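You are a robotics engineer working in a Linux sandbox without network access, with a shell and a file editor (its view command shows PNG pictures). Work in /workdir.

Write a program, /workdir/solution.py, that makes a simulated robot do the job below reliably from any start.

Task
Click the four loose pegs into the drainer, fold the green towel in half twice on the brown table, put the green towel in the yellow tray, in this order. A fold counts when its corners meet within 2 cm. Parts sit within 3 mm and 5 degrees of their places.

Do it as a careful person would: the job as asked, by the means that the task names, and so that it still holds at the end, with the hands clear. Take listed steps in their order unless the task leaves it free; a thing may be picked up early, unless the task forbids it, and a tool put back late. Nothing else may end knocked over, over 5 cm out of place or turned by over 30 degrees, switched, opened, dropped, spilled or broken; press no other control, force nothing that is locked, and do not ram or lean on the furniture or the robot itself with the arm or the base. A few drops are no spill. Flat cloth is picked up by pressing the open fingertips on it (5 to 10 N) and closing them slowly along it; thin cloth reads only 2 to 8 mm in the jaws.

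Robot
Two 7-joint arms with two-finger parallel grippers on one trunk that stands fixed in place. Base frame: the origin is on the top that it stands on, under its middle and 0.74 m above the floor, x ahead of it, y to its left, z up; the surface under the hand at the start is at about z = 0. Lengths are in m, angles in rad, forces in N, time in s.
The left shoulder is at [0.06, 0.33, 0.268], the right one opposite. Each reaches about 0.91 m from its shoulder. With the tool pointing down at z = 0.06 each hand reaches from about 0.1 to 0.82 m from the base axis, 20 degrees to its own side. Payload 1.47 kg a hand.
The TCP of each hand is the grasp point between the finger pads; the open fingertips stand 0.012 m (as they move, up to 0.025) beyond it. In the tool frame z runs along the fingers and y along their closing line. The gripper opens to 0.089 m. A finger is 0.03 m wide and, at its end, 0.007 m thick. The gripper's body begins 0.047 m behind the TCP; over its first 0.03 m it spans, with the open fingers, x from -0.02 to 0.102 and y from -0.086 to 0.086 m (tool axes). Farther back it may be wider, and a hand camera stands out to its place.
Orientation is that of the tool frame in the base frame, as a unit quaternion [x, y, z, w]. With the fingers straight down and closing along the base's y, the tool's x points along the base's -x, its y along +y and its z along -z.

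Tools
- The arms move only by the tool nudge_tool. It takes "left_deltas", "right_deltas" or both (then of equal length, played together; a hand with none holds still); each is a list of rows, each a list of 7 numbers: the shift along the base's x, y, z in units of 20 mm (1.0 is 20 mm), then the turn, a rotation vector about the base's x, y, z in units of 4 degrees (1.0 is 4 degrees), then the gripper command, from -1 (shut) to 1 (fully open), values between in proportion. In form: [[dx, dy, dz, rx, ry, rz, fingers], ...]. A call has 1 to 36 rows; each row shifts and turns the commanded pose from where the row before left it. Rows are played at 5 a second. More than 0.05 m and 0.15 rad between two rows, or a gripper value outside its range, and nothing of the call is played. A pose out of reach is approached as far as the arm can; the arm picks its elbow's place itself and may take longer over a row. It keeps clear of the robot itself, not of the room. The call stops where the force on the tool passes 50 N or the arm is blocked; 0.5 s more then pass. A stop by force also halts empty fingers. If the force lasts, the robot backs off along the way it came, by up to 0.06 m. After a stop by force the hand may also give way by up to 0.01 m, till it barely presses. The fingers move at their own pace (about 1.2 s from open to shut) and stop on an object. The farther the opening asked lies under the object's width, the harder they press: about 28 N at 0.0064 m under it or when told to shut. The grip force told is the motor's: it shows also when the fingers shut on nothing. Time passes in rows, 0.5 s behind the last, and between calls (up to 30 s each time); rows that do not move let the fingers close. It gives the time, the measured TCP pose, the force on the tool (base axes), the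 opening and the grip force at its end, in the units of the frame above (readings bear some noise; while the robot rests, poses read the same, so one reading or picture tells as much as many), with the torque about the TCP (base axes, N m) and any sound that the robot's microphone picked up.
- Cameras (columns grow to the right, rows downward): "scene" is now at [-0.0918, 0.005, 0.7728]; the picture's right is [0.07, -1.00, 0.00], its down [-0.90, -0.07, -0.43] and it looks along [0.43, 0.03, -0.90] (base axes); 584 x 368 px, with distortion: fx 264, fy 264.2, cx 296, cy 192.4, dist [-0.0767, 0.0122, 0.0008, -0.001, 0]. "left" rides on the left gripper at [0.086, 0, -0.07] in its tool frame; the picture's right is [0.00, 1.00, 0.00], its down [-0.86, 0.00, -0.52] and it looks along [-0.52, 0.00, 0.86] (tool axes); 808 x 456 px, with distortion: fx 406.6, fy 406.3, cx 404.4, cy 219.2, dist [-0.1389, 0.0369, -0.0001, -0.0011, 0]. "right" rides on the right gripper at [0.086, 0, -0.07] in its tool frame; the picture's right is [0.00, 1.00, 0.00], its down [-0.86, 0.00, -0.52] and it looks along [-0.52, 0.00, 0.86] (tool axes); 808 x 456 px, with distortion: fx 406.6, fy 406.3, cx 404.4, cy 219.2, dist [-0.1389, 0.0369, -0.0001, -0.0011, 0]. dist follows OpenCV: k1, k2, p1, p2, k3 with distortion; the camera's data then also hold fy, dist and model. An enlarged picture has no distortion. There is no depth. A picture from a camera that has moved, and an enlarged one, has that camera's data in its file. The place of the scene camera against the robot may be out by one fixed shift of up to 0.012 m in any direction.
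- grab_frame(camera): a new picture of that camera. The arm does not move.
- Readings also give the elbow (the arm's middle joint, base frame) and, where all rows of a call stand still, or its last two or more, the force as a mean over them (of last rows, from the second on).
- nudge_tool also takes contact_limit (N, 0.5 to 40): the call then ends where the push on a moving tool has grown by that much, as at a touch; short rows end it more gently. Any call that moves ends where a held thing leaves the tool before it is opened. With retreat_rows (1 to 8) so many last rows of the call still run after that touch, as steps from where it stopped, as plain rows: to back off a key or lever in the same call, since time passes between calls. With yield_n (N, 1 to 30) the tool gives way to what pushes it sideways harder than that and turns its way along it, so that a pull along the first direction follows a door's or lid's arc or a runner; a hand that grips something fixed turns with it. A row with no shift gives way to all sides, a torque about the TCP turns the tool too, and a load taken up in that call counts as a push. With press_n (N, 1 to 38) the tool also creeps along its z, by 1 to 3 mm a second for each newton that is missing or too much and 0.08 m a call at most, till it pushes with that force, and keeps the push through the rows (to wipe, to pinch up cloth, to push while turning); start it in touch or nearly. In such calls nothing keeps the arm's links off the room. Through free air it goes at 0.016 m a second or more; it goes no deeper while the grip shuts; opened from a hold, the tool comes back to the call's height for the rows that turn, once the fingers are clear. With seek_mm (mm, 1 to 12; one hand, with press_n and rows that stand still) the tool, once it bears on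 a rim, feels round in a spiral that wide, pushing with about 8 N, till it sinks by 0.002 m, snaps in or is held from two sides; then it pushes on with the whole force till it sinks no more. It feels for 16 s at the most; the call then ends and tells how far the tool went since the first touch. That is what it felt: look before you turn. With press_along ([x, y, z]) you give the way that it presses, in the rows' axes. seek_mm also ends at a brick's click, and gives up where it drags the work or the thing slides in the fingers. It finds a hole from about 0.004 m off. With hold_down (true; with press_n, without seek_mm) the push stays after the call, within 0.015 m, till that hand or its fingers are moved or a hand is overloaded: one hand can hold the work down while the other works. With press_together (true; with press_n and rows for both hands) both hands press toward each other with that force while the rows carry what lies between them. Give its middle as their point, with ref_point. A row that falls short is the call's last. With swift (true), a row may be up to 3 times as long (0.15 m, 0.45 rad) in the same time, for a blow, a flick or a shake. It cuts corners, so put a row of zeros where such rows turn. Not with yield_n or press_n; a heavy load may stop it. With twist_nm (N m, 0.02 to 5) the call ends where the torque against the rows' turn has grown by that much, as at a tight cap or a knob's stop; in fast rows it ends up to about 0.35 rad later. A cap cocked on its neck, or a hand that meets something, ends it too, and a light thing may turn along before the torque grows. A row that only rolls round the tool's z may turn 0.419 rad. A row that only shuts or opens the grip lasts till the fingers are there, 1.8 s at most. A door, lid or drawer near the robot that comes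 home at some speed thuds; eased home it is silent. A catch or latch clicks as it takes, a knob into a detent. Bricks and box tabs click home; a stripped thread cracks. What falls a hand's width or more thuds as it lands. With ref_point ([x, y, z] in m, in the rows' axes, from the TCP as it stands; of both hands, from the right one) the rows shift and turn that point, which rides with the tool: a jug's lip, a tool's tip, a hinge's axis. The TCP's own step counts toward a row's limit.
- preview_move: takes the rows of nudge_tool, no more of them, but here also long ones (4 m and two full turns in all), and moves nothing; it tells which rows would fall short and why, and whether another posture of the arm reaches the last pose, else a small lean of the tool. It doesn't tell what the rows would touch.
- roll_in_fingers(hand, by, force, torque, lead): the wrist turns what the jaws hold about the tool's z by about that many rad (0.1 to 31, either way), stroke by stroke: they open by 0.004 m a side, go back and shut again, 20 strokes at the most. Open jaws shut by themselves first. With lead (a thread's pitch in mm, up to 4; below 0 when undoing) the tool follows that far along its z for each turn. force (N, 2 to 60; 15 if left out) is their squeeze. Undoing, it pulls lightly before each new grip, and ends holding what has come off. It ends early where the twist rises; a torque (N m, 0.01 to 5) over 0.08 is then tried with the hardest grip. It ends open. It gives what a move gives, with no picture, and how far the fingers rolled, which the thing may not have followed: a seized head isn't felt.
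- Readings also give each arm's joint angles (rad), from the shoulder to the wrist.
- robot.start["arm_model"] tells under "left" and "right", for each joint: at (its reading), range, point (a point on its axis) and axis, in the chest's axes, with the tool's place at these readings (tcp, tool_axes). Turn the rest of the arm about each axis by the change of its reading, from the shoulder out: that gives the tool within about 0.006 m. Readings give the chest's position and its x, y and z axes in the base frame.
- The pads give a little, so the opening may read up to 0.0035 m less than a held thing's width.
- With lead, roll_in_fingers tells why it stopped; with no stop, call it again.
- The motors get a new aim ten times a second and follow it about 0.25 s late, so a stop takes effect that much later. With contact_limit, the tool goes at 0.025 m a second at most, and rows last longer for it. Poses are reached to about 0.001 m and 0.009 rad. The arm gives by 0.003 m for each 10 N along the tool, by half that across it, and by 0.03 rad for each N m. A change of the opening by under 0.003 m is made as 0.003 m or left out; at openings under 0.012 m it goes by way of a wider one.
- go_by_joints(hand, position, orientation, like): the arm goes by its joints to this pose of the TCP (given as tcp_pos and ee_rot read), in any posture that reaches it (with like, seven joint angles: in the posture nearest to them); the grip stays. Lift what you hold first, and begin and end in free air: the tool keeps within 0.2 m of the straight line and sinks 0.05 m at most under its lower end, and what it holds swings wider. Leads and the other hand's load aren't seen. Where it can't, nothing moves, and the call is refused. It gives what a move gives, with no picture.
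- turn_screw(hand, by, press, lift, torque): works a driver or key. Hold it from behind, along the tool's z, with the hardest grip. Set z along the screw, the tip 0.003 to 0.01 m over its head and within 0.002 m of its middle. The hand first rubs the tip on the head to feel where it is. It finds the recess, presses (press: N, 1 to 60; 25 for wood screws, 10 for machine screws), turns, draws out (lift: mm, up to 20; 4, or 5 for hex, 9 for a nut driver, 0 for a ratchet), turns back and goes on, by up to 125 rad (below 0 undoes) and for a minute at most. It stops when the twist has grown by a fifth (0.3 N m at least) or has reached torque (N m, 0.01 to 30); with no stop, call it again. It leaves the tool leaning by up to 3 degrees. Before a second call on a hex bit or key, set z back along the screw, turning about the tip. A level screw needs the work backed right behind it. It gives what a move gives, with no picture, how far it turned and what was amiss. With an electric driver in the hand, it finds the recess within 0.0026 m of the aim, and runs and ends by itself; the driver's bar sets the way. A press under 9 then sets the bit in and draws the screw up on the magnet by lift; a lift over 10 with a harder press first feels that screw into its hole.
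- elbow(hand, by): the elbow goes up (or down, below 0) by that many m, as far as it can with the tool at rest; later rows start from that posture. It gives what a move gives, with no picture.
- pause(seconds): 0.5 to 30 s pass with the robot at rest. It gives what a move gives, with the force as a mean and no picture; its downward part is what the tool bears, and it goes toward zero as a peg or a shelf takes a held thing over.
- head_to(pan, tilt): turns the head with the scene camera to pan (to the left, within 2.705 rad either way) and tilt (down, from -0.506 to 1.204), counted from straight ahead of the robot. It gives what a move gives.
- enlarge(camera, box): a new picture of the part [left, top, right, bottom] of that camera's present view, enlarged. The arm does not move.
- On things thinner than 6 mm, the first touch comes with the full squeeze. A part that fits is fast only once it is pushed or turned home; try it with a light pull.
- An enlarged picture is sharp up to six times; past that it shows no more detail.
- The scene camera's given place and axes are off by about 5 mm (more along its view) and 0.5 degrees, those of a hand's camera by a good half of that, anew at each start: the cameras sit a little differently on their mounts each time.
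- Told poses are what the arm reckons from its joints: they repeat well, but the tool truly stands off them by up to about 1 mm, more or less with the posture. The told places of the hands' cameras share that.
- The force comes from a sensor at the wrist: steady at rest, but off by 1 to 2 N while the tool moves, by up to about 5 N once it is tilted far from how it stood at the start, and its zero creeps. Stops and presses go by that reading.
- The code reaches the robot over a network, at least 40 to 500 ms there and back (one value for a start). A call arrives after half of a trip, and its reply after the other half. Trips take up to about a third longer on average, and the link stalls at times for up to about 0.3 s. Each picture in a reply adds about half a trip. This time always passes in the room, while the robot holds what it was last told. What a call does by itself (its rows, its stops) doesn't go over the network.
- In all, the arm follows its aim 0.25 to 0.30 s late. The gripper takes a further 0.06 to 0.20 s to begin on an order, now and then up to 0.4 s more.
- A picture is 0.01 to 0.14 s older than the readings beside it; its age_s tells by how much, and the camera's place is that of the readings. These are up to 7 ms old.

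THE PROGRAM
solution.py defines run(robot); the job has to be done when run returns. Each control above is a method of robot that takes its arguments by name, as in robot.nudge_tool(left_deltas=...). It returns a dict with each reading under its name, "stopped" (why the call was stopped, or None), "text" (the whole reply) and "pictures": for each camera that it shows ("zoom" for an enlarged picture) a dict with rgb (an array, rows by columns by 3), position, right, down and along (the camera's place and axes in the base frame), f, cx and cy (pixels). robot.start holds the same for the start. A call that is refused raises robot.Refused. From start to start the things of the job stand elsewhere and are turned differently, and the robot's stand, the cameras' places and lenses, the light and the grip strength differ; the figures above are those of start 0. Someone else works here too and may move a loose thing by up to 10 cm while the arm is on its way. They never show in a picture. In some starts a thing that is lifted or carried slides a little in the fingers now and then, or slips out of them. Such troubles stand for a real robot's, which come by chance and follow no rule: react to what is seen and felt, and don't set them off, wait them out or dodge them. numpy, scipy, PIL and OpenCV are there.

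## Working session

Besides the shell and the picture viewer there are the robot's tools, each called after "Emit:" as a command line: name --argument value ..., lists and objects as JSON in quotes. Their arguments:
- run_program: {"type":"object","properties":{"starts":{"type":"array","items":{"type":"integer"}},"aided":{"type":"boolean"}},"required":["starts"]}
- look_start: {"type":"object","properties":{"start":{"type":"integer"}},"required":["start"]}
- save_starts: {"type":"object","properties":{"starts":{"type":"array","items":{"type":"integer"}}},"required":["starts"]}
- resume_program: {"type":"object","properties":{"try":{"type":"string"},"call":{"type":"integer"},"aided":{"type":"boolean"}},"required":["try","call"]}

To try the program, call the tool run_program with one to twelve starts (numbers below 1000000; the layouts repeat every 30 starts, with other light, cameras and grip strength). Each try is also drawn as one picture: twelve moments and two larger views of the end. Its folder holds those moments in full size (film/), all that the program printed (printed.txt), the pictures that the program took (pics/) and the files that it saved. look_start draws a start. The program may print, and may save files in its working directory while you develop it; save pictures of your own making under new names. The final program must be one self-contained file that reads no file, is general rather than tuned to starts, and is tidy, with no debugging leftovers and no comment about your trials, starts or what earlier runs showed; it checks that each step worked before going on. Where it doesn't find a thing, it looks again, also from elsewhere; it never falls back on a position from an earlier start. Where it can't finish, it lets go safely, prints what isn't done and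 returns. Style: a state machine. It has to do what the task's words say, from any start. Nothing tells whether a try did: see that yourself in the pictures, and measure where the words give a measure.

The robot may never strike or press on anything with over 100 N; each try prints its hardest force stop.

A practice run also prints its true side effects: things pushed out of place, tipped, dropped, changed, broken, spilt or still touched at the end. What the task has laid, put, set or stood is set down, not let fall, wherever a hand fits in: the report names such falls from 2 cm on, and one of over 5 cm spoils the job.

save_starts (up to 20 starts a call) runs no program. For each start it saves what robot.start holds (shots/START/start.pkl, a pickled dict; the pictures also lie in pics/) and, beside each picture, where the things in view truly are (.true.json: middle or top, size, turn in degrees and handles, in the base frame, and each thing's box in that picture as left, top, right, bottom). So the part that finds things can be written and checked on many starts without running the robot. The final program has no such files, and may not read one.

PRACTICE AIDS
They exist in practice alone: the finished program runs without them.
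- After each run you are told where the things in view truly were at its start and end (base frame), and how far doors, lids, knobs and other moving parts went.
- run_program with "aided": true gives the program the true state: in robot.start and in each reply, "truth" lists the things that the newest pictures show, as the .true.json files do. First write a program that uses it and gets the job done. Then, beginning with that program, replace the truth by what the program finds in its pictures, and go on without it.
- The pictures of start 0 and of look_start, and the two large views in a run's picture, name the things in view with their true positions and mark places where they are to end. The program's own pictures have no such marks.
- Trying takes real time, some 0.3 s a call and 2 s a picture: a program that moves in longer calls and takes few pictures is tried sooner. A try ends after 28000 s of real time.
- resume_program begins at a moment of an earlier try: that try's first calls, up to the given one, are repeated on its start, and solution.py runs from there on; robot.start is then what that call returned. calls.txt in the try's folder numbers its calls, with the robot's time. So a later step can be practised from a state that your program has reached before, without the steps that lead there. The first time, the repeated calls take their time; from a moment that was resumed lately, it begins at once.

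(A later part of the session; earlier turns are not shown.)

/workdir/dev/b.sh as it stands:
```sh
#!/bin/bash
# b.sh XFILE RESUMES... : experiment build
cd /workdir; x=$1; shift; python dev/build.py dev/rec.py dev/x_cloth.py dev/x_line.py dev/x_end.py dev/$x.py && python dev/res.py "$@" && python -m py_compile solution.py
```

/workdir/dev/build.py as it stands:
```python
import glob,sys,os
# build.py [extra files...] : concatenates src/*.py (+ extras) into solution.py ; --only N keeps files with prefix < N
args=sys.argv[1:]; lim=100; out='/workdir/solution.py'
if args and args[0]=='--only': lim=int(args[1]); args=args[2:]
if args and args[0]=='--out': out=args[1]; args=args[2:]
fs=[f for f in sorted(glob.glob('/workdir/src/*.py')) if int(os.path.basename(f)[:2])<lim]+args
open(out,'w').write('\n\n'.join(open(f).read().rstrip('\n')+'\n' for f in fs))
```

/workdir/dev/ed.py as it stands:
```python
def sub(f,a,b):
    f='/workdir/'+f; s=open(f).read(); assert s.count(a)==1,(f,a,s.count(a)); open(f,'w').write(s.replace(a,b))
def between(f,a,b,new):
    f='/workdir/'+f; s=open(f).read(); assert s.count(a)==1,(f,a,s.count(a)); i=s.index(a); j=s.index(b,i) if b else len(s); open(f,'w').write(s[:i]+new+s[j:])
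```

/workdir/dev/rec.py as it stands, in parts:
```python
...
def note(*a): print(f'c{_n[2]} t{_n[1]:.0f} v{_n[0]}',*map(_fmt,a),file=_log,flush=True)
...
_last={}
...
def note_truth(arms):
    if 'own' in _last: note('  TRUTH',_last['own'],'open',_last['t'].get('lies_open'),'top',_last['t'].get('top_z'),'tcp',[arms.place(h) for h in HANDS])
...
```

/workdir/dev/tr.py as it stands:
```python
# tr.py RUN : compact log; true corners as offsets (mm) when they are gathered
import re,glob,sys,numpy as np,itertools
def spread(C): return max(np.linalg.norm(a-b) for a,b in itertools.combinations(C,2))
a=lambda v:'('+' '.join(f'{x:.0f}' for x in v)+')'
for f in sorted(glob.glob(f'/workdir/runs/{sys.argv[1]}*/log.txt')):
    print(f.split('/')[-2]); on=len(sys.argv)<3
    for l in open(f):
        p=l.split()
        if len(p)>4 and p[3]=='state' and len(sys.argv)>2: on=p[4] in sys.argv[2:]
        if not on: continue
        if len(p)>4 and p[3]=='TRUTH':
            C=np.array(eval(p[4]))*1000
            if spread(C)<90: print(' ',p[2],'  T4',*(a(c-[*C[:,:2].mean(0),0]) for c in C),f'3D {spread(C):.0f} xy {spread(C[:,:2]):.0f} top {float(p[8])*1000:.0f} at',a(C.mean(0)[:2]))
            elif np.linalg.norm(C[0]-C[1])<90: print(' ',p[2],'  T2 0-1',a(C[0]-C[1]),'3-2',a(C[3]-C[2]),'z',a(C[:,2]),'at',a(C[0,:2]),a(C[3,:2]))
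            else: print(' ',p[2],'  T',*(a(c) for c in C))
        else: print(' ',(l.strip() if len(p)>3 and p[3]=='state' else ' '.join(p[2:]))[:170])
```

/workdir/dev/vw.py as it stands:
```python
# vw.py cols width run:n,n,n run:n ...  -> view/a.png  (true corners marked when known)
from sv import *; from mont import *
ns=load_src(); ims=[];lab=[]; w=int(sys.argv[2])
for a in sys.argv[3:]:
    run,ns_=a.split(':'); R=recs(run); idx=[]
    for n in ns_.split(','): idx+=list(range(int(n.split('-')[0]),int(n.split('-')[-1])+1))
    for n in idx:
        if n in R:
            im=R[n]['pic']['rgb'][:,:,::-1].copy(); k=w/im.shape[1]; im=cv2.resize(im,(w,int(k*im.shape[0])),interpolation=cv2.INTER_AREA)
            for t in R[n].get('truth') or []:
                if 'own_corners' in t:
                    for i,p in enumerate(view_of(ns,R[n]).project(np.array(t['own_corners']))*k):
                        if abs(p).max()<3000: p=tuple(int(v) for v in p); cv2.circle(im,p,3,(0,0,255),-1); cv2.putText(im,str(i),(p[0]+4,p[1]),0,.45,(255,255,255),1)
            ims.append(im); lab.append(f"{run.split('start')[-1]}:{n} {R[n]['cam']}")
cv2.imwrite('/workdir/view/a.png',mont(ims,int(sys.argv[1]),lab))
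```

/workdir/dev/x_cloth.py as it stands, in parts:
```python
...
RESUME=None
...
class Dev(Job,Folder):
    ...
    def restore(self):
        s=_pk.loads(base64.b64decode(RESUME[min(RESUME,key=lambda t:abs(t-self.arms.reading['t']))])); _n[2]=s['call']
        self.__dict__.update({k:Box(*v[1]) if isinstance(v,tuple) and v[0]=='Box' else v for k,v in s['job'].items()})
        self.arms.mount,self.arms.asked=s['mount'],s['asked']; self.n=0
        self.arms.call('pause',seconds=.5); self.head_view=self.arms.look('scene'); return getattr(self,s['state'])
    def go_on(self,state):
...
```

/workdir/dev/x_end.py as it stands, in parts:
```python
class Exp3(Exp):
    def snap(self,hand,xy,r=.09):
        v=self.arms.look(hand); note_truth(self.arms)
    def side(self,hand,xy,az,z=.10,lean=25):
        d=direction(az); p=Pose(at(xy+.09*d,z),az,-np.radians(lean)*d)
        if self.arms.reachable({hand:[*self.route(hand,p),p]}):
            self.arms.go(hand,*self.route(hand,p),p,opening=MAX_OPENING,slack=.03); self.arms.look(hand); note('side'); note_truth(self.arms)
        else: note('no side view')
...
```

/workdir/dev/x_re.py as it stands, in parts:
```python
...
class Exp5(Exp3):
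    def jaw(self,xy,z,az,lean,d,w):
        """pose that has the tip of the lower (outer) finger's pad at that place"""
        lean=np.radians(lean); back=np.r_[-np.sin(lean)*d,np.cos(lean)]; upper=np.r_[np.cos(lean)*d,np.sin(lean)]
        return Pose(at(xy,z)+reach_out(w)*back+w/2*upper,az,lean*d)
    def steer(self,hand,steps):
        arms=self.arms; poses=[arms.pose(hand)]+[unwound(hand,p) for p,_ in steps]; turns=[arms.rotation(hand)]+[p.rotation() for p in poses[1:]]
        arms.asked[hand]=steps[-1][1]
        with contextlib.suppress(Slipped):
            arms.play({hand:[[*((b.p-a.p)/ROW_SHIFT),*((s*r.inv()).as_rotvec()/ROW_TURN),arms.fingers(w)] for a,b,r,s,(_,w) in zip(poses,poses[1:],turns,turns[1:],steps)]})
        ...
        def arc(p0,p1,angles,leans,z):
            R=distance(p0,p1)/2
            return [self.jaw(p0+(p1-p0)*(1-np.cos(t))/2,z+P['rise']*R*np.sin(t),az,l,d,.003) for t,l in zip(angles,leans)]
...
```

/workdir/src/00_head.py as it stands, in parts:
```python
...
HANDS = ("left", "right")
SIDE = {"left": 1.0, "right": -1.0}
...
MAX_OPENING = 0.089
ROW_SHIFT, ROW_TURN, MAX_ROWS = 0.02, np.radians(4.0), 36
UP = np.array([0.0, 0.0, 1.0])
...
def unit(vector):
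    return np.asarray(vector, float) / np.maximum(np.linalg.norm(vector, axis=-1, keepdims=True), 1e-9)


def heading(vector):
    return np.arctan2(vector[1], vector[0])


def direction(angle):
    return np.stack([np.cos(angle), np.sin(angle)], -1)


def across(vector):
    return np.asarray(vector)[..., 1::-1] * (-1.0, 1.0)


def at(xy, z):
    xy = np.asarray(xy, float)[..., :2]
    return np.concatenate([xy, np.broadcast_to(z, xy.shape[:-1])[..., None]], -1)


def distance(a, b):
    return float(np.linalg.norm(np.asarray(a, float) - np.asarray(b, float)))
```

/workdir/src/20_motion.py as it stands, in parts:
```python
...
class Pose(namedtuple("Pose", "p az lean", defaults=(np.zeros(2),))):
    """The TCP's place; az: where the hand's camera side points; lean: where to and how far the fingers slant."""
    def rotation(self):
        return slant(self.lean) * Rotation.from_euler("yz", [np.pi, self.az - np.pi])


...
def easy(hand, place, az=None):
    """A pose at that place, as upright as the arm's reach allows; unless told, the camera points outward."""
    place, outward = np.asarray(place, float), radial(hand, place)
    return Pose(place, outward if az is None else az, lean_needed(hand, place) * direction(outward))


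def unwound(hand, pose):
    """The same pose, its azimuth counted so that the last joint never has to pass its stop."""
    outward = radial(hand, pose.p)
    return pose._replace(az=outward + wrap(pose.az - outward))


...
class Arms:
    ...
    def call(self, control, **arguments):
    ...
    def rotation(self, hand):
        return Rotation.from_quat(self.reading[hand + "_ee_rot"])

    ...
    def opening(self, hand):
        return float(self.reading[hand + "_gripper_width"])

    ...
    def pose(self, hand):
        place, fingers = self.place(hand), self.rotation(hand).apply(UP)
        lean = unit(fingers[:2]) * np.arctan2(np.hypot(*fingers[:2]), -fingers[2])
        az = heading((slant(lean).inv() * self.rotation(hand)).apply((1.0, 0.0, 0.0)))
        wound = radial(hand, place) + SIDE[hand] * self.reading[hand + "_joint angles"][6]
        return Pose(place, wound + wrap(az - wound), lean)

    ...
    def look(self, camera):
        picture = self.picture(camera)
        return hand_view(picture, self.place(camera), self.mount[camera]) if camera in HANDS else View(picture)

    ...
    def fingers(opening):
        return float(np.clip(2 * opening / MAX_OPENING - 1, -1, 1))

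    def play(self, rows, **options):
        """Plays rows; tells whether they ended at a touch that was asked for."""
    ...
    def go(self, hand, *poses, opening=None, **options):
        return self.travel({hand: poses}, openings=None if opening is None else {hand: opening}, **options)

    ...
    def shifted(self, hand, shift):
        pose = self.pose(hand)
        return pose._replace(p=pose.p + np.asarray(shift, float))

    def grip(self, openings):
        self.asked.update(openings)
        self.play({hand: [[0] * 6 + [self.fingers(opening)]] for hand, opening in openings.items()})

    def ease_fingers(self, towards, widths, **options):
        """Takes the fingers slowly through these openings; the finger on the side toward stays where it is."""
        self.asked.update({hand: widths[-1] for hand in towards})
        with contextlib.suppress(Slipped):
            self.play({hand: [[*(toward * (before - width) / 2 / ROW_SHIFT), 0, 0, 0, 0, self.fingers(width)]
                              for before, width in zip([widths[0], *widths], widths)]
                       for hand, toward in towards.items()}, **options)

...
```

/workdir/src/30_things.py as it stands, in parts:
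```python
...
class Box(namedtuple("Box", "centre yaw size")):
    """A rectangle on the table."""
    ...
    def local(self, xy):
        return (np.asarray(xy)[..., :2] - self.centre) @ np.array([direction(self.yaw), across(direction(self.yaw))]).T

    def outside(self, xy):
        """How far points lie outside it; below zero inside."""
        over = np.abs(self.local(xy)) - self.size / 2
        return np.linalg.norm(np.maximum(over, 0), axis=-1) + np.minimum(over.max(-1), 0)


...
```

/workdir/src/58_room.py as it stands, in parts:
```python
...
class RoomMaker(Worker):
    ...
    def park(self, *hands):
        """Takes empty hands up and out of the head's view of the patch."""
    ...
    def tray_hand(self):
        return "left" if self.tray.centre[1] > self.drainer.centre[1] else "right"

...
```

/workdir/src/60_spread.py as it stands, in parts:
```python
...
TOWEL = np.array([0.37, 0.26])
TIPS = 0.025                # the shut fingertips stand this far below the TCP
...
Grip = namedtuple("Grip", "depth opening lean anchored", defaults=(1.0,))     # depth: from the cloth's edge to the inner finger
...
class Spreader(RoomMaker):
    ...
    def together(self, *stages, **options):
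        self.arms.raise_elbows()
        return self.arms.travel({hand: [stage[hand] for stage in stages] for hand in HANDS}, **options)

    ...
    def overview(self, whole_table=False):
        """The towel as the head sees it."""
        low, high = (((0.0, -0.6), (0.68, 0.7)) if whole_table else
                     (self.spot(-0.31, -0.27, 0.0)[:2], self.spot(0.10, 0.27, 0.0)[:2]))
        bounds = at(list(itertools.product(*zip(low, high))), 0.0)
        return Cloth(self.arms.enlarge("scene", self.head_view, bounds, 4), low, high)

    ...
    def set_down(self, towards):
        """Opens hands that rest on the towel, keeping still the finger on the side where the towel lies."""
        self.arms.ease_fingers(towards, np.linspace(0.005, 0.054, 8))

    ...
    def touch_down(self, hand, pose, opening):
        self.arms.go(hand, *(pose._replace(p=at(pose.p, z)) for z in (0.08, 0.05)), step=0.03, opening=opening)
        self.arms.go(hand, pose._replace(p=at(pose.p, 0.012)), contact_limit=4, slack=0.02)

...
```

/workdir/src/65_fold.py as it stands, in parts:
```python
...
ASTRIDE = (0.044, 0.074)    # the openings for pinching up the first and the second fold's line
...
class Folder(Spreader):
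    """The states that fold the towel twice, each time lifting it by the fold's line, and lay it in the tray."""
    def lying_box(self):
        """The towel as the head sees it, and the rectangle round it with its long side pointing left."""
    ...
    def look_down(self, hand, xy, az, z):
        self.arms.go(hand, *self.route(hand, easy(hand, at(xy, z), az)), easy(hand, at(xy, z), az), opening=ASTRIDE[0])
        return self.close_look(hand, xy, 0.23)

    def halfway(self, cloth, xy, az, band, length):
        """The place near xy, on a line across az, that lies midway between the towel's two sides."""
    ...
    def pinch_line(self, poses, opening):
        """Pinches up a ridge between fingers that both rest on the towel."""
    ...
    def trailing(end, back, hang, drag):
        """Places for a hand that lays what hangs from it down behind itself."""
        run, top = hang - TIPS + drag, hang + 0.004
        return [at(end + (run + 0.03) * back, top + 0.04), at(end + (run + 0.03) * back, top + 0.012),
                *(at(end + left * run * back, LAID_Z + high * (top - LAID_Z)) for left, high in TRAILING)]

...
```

View /workdir/view/a.png

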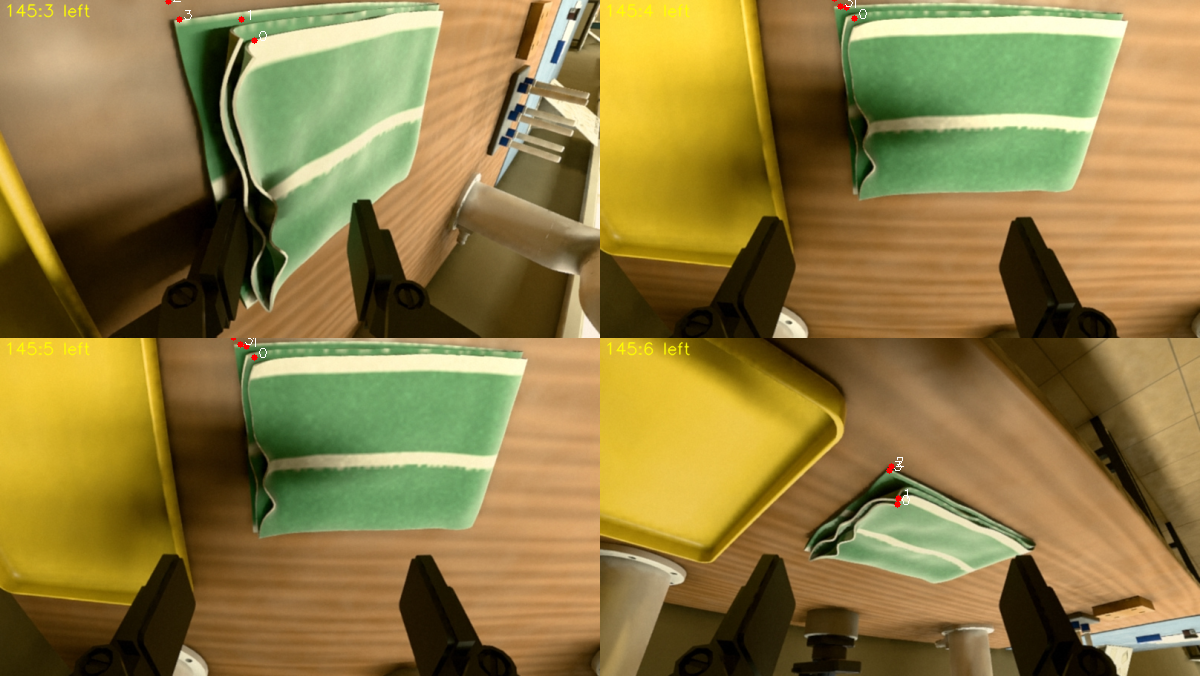

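```bash
cd /workdir
python - <<'E'
import sys; sys.path.insert(0,'dev')
from ed import *
between('dev/x_re.py',"        arms.call('pause',seconds=10)","def run","""        own=_last['own']; tip=own[np.argsort(own[:,2])[2:],:2].mean(0)-.005*d; xy=tip+.0264*d+.016*v; p=Pose(at(xy,TIPS),az)
        arms.go(hand,p._replace(p=at(xy,.09)),opening=.044); self.touch_down(hand,p,.044); self.snap(hand,b)
        arms.ease_fingers({hand:np.zeros(2)},np.arange(.044,.0085,-.004),press_n=8,press_along=[0,0,-1]); note('crimp',arms.opening(hand)); self.snap(hand,b)
        arms.ease_fingers({hand:np.zeros(2)},np.arange(.012,.049,.004),press_n=6,press_along=[0,0,-1]); self.snap(hand,b)
        arms.go(hand,arms.shifted(hand,.02*UP),step=.01,slack=.02); arms.go(hand,Pose(at(b+.04*d,.13),az),opening=MAX_OPENING); self.snap(hand,b)
        c=_last['own'].mean(0)[:2]; self.side(hand,c-.03*u+.03*v,heading(u-1.2*v))
P=dict(hand='left',end=-1,s=.053,grip=Grip(.036,.05,4.),force=12,lean=42,short=.036,rise=.85,z=.015,slide=.022,step=.02)
""")
E
dev/b.sh x_re 032_start145:fold_twice
```

```text
032_start145 call 257 t 440
```

Emit:
resume_program --try "032_start145" --call 257 --aided true

```text
start 145: the program ran to its end; ended at 498 s after 31 calls; force stops 0; side effects: none; picture: runs/045_start145/film.png
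truly, at the start (base frame, m): drainer peg middle [0.409, -0.459, 0.061], turned 93.0 degrees; drainer peg middle [0.359, -0.461, 0.061], turned 93.0 degrees; drainer peg middle [0.407, -0.409, 0.061], turned 93.0 degrees; drainer peg middle [0.357, -0.411, 0.061], turned 93.0 degrees; green towel middle [0.281, -0.208, 0.022], its own corners [[0.377, -0.173, 0.001], [0.276, -0.16, 0.001], [0.162, -0.212, 0.001], [0.24, -0.176, 0.03]], 17% lying open; brown table top [0.165, -0.17, 0.0], turned -90.0 degrees; yellow tray top [0.226, 0.142, 0.004], turned -94.0 degrees; peg block middle [0.383, -0.435, 0.01], turned 93.0 degrees; glassware drainer middle [0.225, -0.455, 0.064], turned 90.0 degrees; yellow tray middle [0.226, 0.142, 0.011], turned 86.0 degrees
truly, at the end (base frame, m): drainer peg middle [0.225, -0.484, 0.073], turned 59.0 degrees; drainer peg middle [0.281, -0.426, 0.073], turned 92.0 degrees; drainer peg middle [0.281, -0.484, 0.073], turned 71.0 degrees; drainer peg middle [0.224, -0.426, 0.073], turned 77.0 degrees; green towel middle [0.358, 0.1, 0.005], its own corners [[0.407, 0.17, 0.026], [0.42, 0.189, 0.014], [0.421, 0.19, 0.002], [0.417, 0.187, 0.001]], 26% lying open; brown table top [0.165, -0.17, 0.0], turned -90.0 degrees; yellow tray top [0.333, 0.338, 0.004], turned -94.0 degrees; yellow tray middle [0.333, 0.338, 0.011], turned 86.0 degrees; peg block middle [0.383, -0.434, 0.01], turned 93.0 degrees; glassware drainer middle [0.225, -0.455, 0.064], turned 90.0 degrees
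```

```bash
cd /workdir; python dev/tr.py 045; cd dev; python vw.py 3 520 045_start145:4-9
```

```text
045_start145
  c259 t441 v1 state fold_twice 5
  v2   T2 0-1 (-5 -3 -2) 3-2 (-5 -4 -1) z (1 3 2 1) at (413 -187) (415 187)
  v2 gentle 0.0073
  v2 w 0.0073
  v2 laid
  v2 open
  v3   T4 (-3 -17 24) (-1 -12 32) (4 16 2) (-1 13 1) 3D 41 xy 34 top 34 at (416 172)
  v4   T4 (-2 -10 22) (0 2 21) (4 6 3) (-2 2 1) 3D 25 xy 16 top 23 at (418 182)
  v5   T4 (-10 -10 26) (2 8 10) (6 2 2) (1 -1 1) 3D 31 xy 22 top 26 at (417 184)
  v5 crimp 0.0135
  v6   T4 (-14 -17 31) (6 -1 8) (6 10 4) (1 7 1) 3D 43 xy 34 top 31 at (415 177)
  v7   T4 (-10 -15 25) (4 6 8) (4 7 2) (0 3 1) 3D 35 xy 26 top 25 at (416 184)
  v8   T4 (-9 -14 26) (4 5 14) (5 6 2) (1 3 1) 3D 34 xy 24 top 26 at (416 184)
  v9 side
  v9   T4 (-9 -14 26) (4 5 14) (5 6 2) (1 3 1) 3D 34 xy 24 top 26 at (416 184)
```

View /workdir/view/a.png

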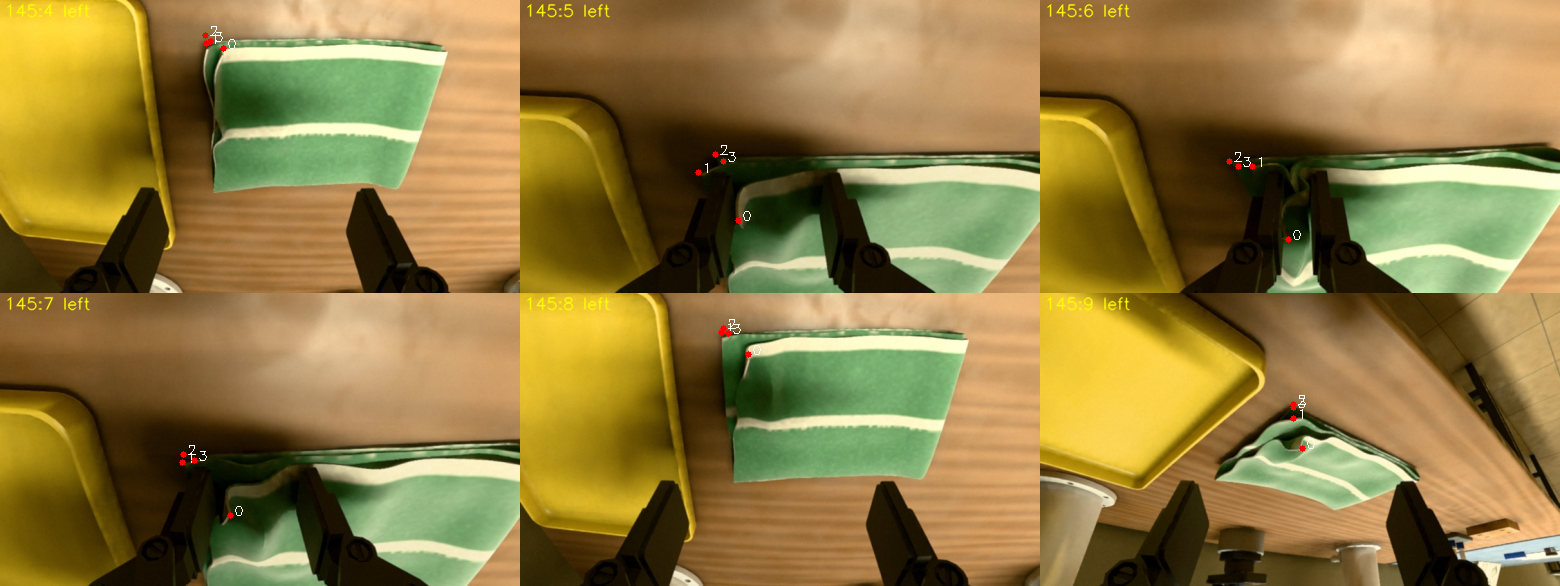

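```bash
cd /workdir
cp dev/x_re.py dev/x_s.py; python - <<'E'
import sys; sys.path.insert(0,'dev')
from ed import *
between('dev/x_s.py',"        A=np.linspace(0,np.pi,13)[1:]","def run","""        d=u; z=P['z']; L=P['lean']; goal=a+P['room']*u; H=TOWEL[0]-.04
        up=lambda xy,h: easy(hand,at(xy,h+TIPS),az)
        arms.go(hand,up(a+.06*u,.10),up(a+.10*u,.25),up(goal-.07*u,H+.04),step=.02); arms.look('scene'); note_truth(arms)
        fold=goal+TOWEL[0]/2*u
        arms.go(hand,up(goal-.07*u,H+.015),up(goal+.05*u,H-.045),up(fold,.19),up(fold+.07*u,.11),step=.015); self.overview(); note_truth(arms)
        arms.go(hand,up(fold,.13),up(fold-.08*u,.10),step=.015); self.snap(hand,goal)
        own=_last['own']; b=own[np.argsort(own[:,2])[:2],:2].mean(0)+s*v; p1=b+P['short']*d; p0=p1+2*(TOWEL[0]/2-P['short'])*d
        A=np.linspace(2.3,np.pi,5)[1:]
        arms.go(hand,*arc(p0,p1,A,np.interp(A,(2.3,2.9),(10,L)),z),step=P['step'],slack=.02); self.snap(hand,b)
        q=p1-P['slide']*d
        self.steer(hand,[(self.jaw(p1+(q-p1)*k,z,az,L,d,w),w) for k,w in zip(np.linspace(0,1,8),np.linspace(.01,.045,8))]); note('open'); self.snap(hand,b)
        self.steer(hand,[(self.jaw(q-k*d,z+k/2,az,L,d,.045),.045) for k in (.006,.012,.02,.03)])
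        arms.go(hand,arms.shifted(hand,.05*UP)); arms.go(hand,Pose(at(b+.04*d,.13),az),opening=MAX_OPENING); self.snap(hand,b)
        c=_last['own'].mean(0)[:2]; self.side(hand,c+.03*u+.03*v,heading(-u-1.2*v))
P=dict(hand='left',end=1,s=.053,grip=Grip(.036,.05,4.),force=12,lean=50,short=.042,rise=.85,z=.02,slide=.025,step=.012,room=.05)
""")
E
dev/b.sh x_s 032_start145:fold_twice
```

```text
032_start145 call 257 t 440
```

Emit:
resume_program --try "032_start145" --call 257 --aided true

```text
start 145: the program ran to its end; ended at 492 s after 27 calls; force stops 0; side effects: none; picture: runs/046_start145/film.png
truly, at the start (base frame, m): drainer peg middle [0.409, -0.459, 0.061], turned 93.0 degrees; drainer peg middle [0.359, -0.461, 0.061], turned 93.0 degrees; drainer peg middle [0.407, -0.409, 0.061], turned 93.0 degrees; drainer peg middle [0.357, -0.411, 0.061], turned 93.0 degrees; green towel middle [0.281, -0.208, 0.022], its own corners [[0.377, -0.173, 0.001], [0.276, -0.16, 0.001], [0.162, -0.212, 0.001], [0.24, -0.176, 0.03]], 17% lying open; brown table top [0.165, -0.17, 0.0], turned -90.0 degrees; yellow tray top [0.226, 0.142, 0.004], turned -94.0 degrees; peg block middle [0.383, -0.435, 0.01], turned 93.0 degrees; glassware drainer middle [0.225, -0.455, 0.064], turned 90.0 degrees; yellow tray middle [0.226, 0.142, 0.011], turned 86.0 degrees
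truly, at the end (base frame, m): drainer peg middle [0.225, -0.484, 0.073], turned 59.0 degrees; drainer peg middle [0.281, -0.426, 0.073], turned 92.0 degrees; drainer peg middle [0.281, -0.484, 0.073], turned 71.0 degrees; drainer peg middle [0.224, -0.426, 0.073], turned 77.0 degrees; green towel middle [0.374, 0.072, 0.006], its own corners [[0.438, 0.163, 0.009], [0.439, 0.158, 0.004], [0.43, 0.153, 0.006], [0.426, 0.132, 0.005]], 26% lying open; brown table top [0.165, -0.17, 0.0], turned -90.0 degrees; yellow tray top [0.333, 0.338, 0.004], turned -94.0 degrees; yellow tray middle [0.333, 0.338, 0.011], turned 86.0 degrees; peg block middle [0.383, -0.434, 0.01], turned 93.0 degrees; glassware drainer middle [0.225, -0.455, 0.064], turned 90.0 degrees
```

```bash
cd /workdir; python dev/tr.py 046; cd dev; python vw.py 3 520 046_start145:5-10
```

```text
046_start145
  c259 t441 v1 state fold_twice 5
  v2   T2 0-1 (-5 -3 -2) 3-2 (-5 -4 -1) z (1 3 2 1) at (413 -187) (415 187)
  v2 gentle 0.0069
  v2 w 0.0036
  v3   T2 0-1 (11 3 -3) 3-2 (0 -11 -15) z (34 37 393 378) at (445 185) (403 212)
  v4   T2 0-1 (-1 4 6) 3-2 (1 -10 -16) z (12 6 136 120) at (437 161) (401 -110)
  v5   T2 0-1 (-1 5 6) 3-2 (-4 -4 -15) z (12 6 126 111) at (437 162) (403 39)
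  v6   T4 (6 15 15) (8 12 7) (-6 -4 24) (-8 -22 22) 3D 40 xy 40 top 35 at (430 145)
  v6 open
  v7   T4 (5 12 9) (6 6 4) (-3 2 6) (-8 -20 5) 3D 34 xy 34 top 33 at (433 152)
  v8   T4 (5 12 9) (6 6 4) (-3 2 6) (-7 -20 5) 3D 33 xy 33 top 31 at (433 152)
  v9 side
  v9   T4 (5 12 9) (6 6 4) (-3 2 6) (-7 -20 5) 3D 33 xy 33 top 31 at (433 152)
```

View /workdir/view/a.png

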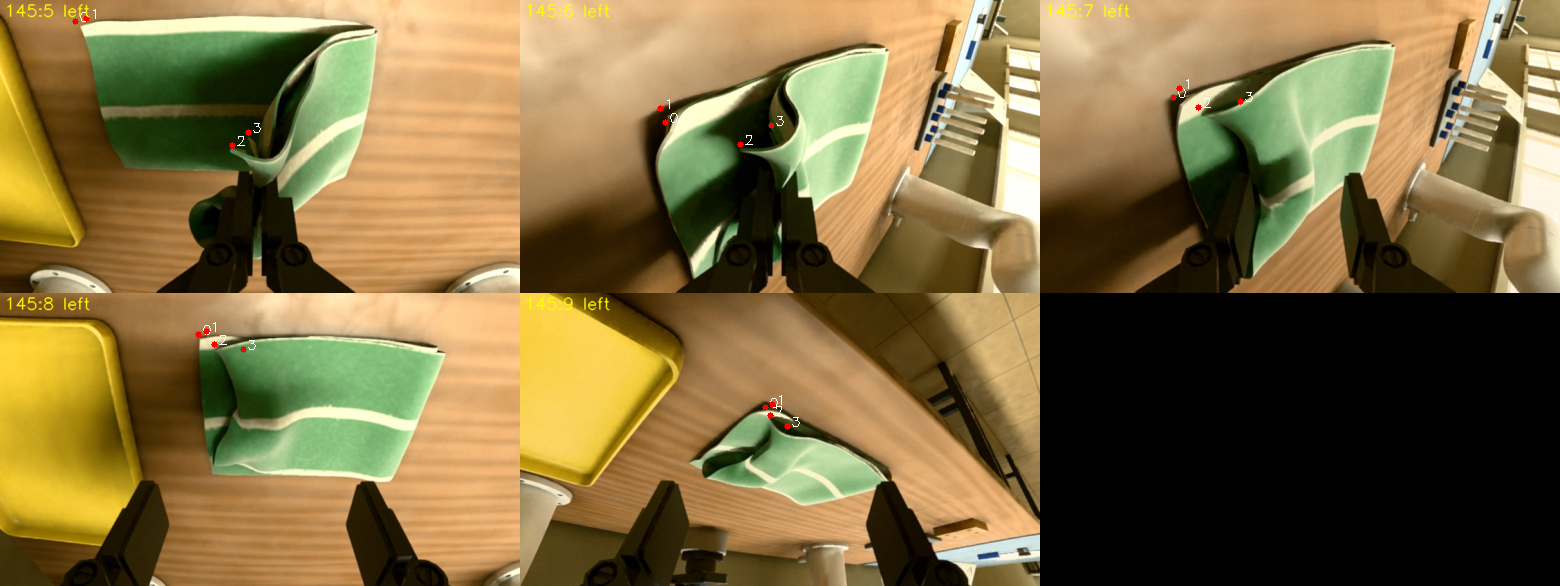

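```bash
cd /workdir
cat > dev/x_a.py <<'E'
def reach_out(w): return np.interp(w,(0,.045,.089),(.025,.0215,.012))
class Exp6(Exp3):
    def jaw(self,xy,z,az,lean,d,w,side=1):
        """pose that has the tip of one pad at that place; fingers point toward d at positive lean; side 1: the pad away from d"""
        lean=np.radians(lean); back=np.r_[-np.sin(lean)*d,np.cos(lean)]; upper=np.r_[np.cos(lean)*d,np.sin(lean)]
        return Pose(at(xy,z)+reach_out(w)*back+side*w/2*upper,az,lean*d)
    def steer(self,hand,steps):
        arms=self.arms; poses=[arms.pose(hand)]+[unwound(hand,p) for p,_ in steps]; turns=[arms.rotation(hand)]+[p.rotation() for p in poses[1:]]
        arms.asked[hand]=steps[-1][1]
        with contextlib.suppress(Slipped):
            arms.play({hand:[[*((b.p-a.p)/ROW_SHIFT),*((s*r.inv()).as_rotvec()/ROW_TURN),arms.fingers(w)] for a,b,r,s,(_,w) in zip(poses,poses[1:],turns,turns[1:],steps)]})
    def fold_once(self):
        arms = self.arms; T=self.tray_hand()
        _, flat = self.lying_box()
        places = {}
        for hand in HANDS:
            az = flat.yaw + np.pi * (hand == "left")
            end = flat.centre - TOWEL[0] / 2 * direction(az)
            cloth = self.look_down(hand, end, az, 0.17)
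            frame = Box(self.halfway(cloth, end, az, (0.03, 0.075), TOWEL[1]), az, None)
            inward, aside = frame.local(cloth.outline).T
            places[hand] = frame.place((np.median(inward[(np.abs(aside) < 0.015) & (inward < 0.05)]) + 0.016, 0.0))
        line = places["left"] - places["right"]
        half = np.linalg.norm(line) / 2 * np.array([0.0, 1.0, 0.0])
        self.pinch_line({hand: Pose(at(places[hand], TIPS), heading(-SIDE[hand] * line)) for hand in HANDS}, ASTRIDE[0])
        self.together({hand: easy(hand, at(places[hand], 0.17), heading(-SIDE[hand] * line)) for hand in HANDS}, step=0.015)
        x=self.far-.14; ys=np.arange(-.6,.6,.001); inside=ys[self.tray.outside(np.c_[0*ys+x+.08,ys])<0]; rim=SIDE[T]*(SIDE[T]*inside).min(); note('rim',rim,tuple(self.tray))
        end, back = np.array([x,rim+SIDE[T]*(P['overhang']-.016-half[1])]), direction(0.0)
        way = [{hand: easy(hand, place + SIDE[hand] * half + (hand==T)*np.array([0,0,.018]), -SIDE[hand] * np.pi / 2) for hand in HANDS}
               for place in self.trailing(end, back, TOWEL[1] / 2 + 0.013, 0.04)]
        self.together(way[0], step=0.02)
        self.together(*way[1:], step=0.012)
        self.set_down({hand: back for hand in HANDS})
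        return self.fold_twice
    def fold_twice(self):
        arms=self.arms; hand=self.tray_hand(); self.park(*HANDS); self.overview(); own=_last['own']; note_truth(arms)
        a,b=(own[0]+own[1])[:2]/2,(own[2]+own[3])[:2]/2
        if (a[1]>b[1])!=(SIDE[hand]>0): a,b=b,a
        u=unit(b-a); v=across(u)*-np.sign(across(u)[0]); s=P['s']; a=a+s*v; b=b+s*v; az=heading(-v); L=P['lean']; W=P['open']
        self.look_down(hand,a,az,.15)
        arms.go(hand,self.jaw(a-.015*u,.08,az,L,u,W),opening=W)
        arms.go(hand,self.jaw(a-.015*u,.014,az,L,u,W),step=.02); self.snap(hand,a)
        q=a+P['depth']*u
        arms.go(hand,self.jaw(q,.012,az,L,u,W),step=.008); self.snap(hand,a)
        self.steer(hand,[(self.jaw(q+.003*k*u,.012+.014*k,az,L,u,w),w) for k,w in zip(np.linspace(0,1,9)[1:],np.linspace(W,.007,9)[1:])]); arms.grip({hand:0.}); note('w',arms.opening(hand)); self.snap(hand,a)
        A=np.linspace(0,np.pi,13)[1:]; p0,p1=q,b-P['short']*u; R=distance(p0,p1)/2
        way=[self.jaw(p0+(p1-p0)*(1-np.cos(t))/2,np.interp(t,(0,np.pi),(.026,.013))+P['rise']*R*np.sin(t),az,np.interp(t,(0,1.5,2.8),(L,0,-P['end_lean'])),u,.003) for t in A]
        arms.go(hand,*way[:6],step=.015); self.snap(hand,b); arms.go(hand,*way[6:],step=.015); self.snap(hand,b)
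        self.steer(hand,[(self.jaw(p1+.03*k*u,.013,az,P['end_lean'],-u,w),w) for k,w in zip(np.linspace(0,1,9),np.linspace(.008,.04,9))]); self.snap(hand,b)
        arms.go(hand,arms.shifted(hand,at(.01*u,.03)),arms.shifted(hand,.09*UP),step=.015); arms.go(hand,Pose(at(b-.04*u,.14),az),opening=MAX_OPENING); self.snap(hand,b)
        return self.carry
    def carry(self):
        arms, hand = self.arms, self.tray_hand()
        return Folder.carry(self)
P=dict(overhang=.036,s=.05,lean=50,open=.036,depth=.017,rise=.85,short=.021,end_lean=25)
def run(robot):
    j=Exp6(robot); j.go_on(j.restore() if RESUME else j.begin)
E
dev/b.sh x_a 032_start145:fold_once; cat dev/t_plan.py dev/layouts.py; python dev/t_plan.py
```

```text
032_start145 call 240 t 401
from layouts import *; from mont import *
import time
ns=load_src(); ns['note']=lambda *a:None; L=layouts(); ims=[];lab=[]
class R: start={'left_grasp_force':0,'right_grasp_force':0,'left_gripper_width':0,'right_gripper_width':0}
for s,l in L.items():
    w=ns['Folder'](R()); w.table,w.tray,w.drainer,w.block=boxes(ns,l); goal=[]; w.slide_tray=goal.append; im,px=draw(ns,l,220); t=time.time()
    try: w.make_room()
    except ns['Setback'] as e: print(s,e); continue
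    q=np.array([(1,1),(1,-1),(-1,-1),(-1,1)])/2
    for b in [ns['Box'](np.array([w.far-.11,w.mid]),0.,ns['PATCH'])]+[w.tray._replace(centre=g) for g in goal]: cv2.polylines(im,[np.array([px(p) for p in b.place(b.size*q)])],True,(0,0,0),1)
    ims.append(im); lab.append(f'{s} mid {w.mid:.2f} {time.time()-t:.1f}s')
cv2.imwrite('/workdir/view/a.png',mont(ims,5,lab))
from sv import *
import numpy as np
def layouts():
    L={}
    for s in range(30):
        T=truth(s)
        try: T=truth(s,pickle.load(open(f'/workdir/runs/014_start{s}/survey.pkl','rb'))['truth'])
        except Exception: pass
        tb=get(T,'brown table','top'); tr=get(T,'yellow tray') or get(T,'yellow tray','top'); bl=get(T,'peg block'); pg=get(T,'drainer peg'); tw=get(T,'green towel')
        L[s]=dict(table=tb[0]['top'][:2] if tb else None,tray=((tr[0].get('centre') or tr[0]['top'])[:2],tr[0]['yaw']) if tr else None,block=(bl[0]['centre'][:2],bl[0]['yaw']) if bl else (np.mean([p['centre'][:2] for p in pg],0).tolist(),pg[0]['yaw']) if pg else None,towel=tw[0]['corners'] if tw else None)
    return L
if __name__=='__main__':
    for s,l in layouts().items():
        if any(v is None for v in l.values()): print(s,[k for k,v in l.items() if v is None])
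def boxes(ns,l):
    Box=ns['Box']; flip=l['table'][0]>.25
    tb=Box(np.array(l['table']),0.,ns['TABLE_SIZE']); tr=Box(np.array(l['tray'][0]),np.radians(l['tray'][1]+90),ns['TRAY_SIZE'])
    dr=Box(np.array([.225 if l['table'][0]>.14 else .175,l['table'][1]+(.285 if flip else -.285)]),0.,ns['PLATE_SIZE']); bl=Box(np.array(l['block'][0]),np.radians(l['block'][1]),ns['BLOCK_SIZE'])
    return tb,tr,dr,bl
def draw(ns,l,k=330):
    import cv2
    im=np.full((int(.8*k),int(1.45*k),3),255,np.uint8); px=lambda p:(int((.725-p[1])*k),int((.7-p[0])*k))
    for b,c in zip(boxes(ns,l),((170,200,230),(0,210,230),(120,60,30),(60,140,220))):
        cv2.fillPoly(im,[np.array([px(p) for p in b.place(b.size/2*np.array([(1,1),(1,-1),(-1,-1),(-1,1)]))])],c)
    for h in ns['HANDS']:
        cv2.circle(im,px(ns['BASE'][h]),int(.063*k),(90,90,90),-1); cv2.circle(im,px(ns['BASE'][h]),int(.21*k),(150,150,150),1); cv2.circle(im,px(ns['BASE'][h]),int(.68*k),(0,0,255),1)
    cv2.rectangle(im,px((.075,.04)),px((-.075,-.04)),(60,60,60),-1)
    cv2.polylines(im,[np.array([px(p) for p in l['towel']])],True,(0,160,0),2)
    return im,px
```

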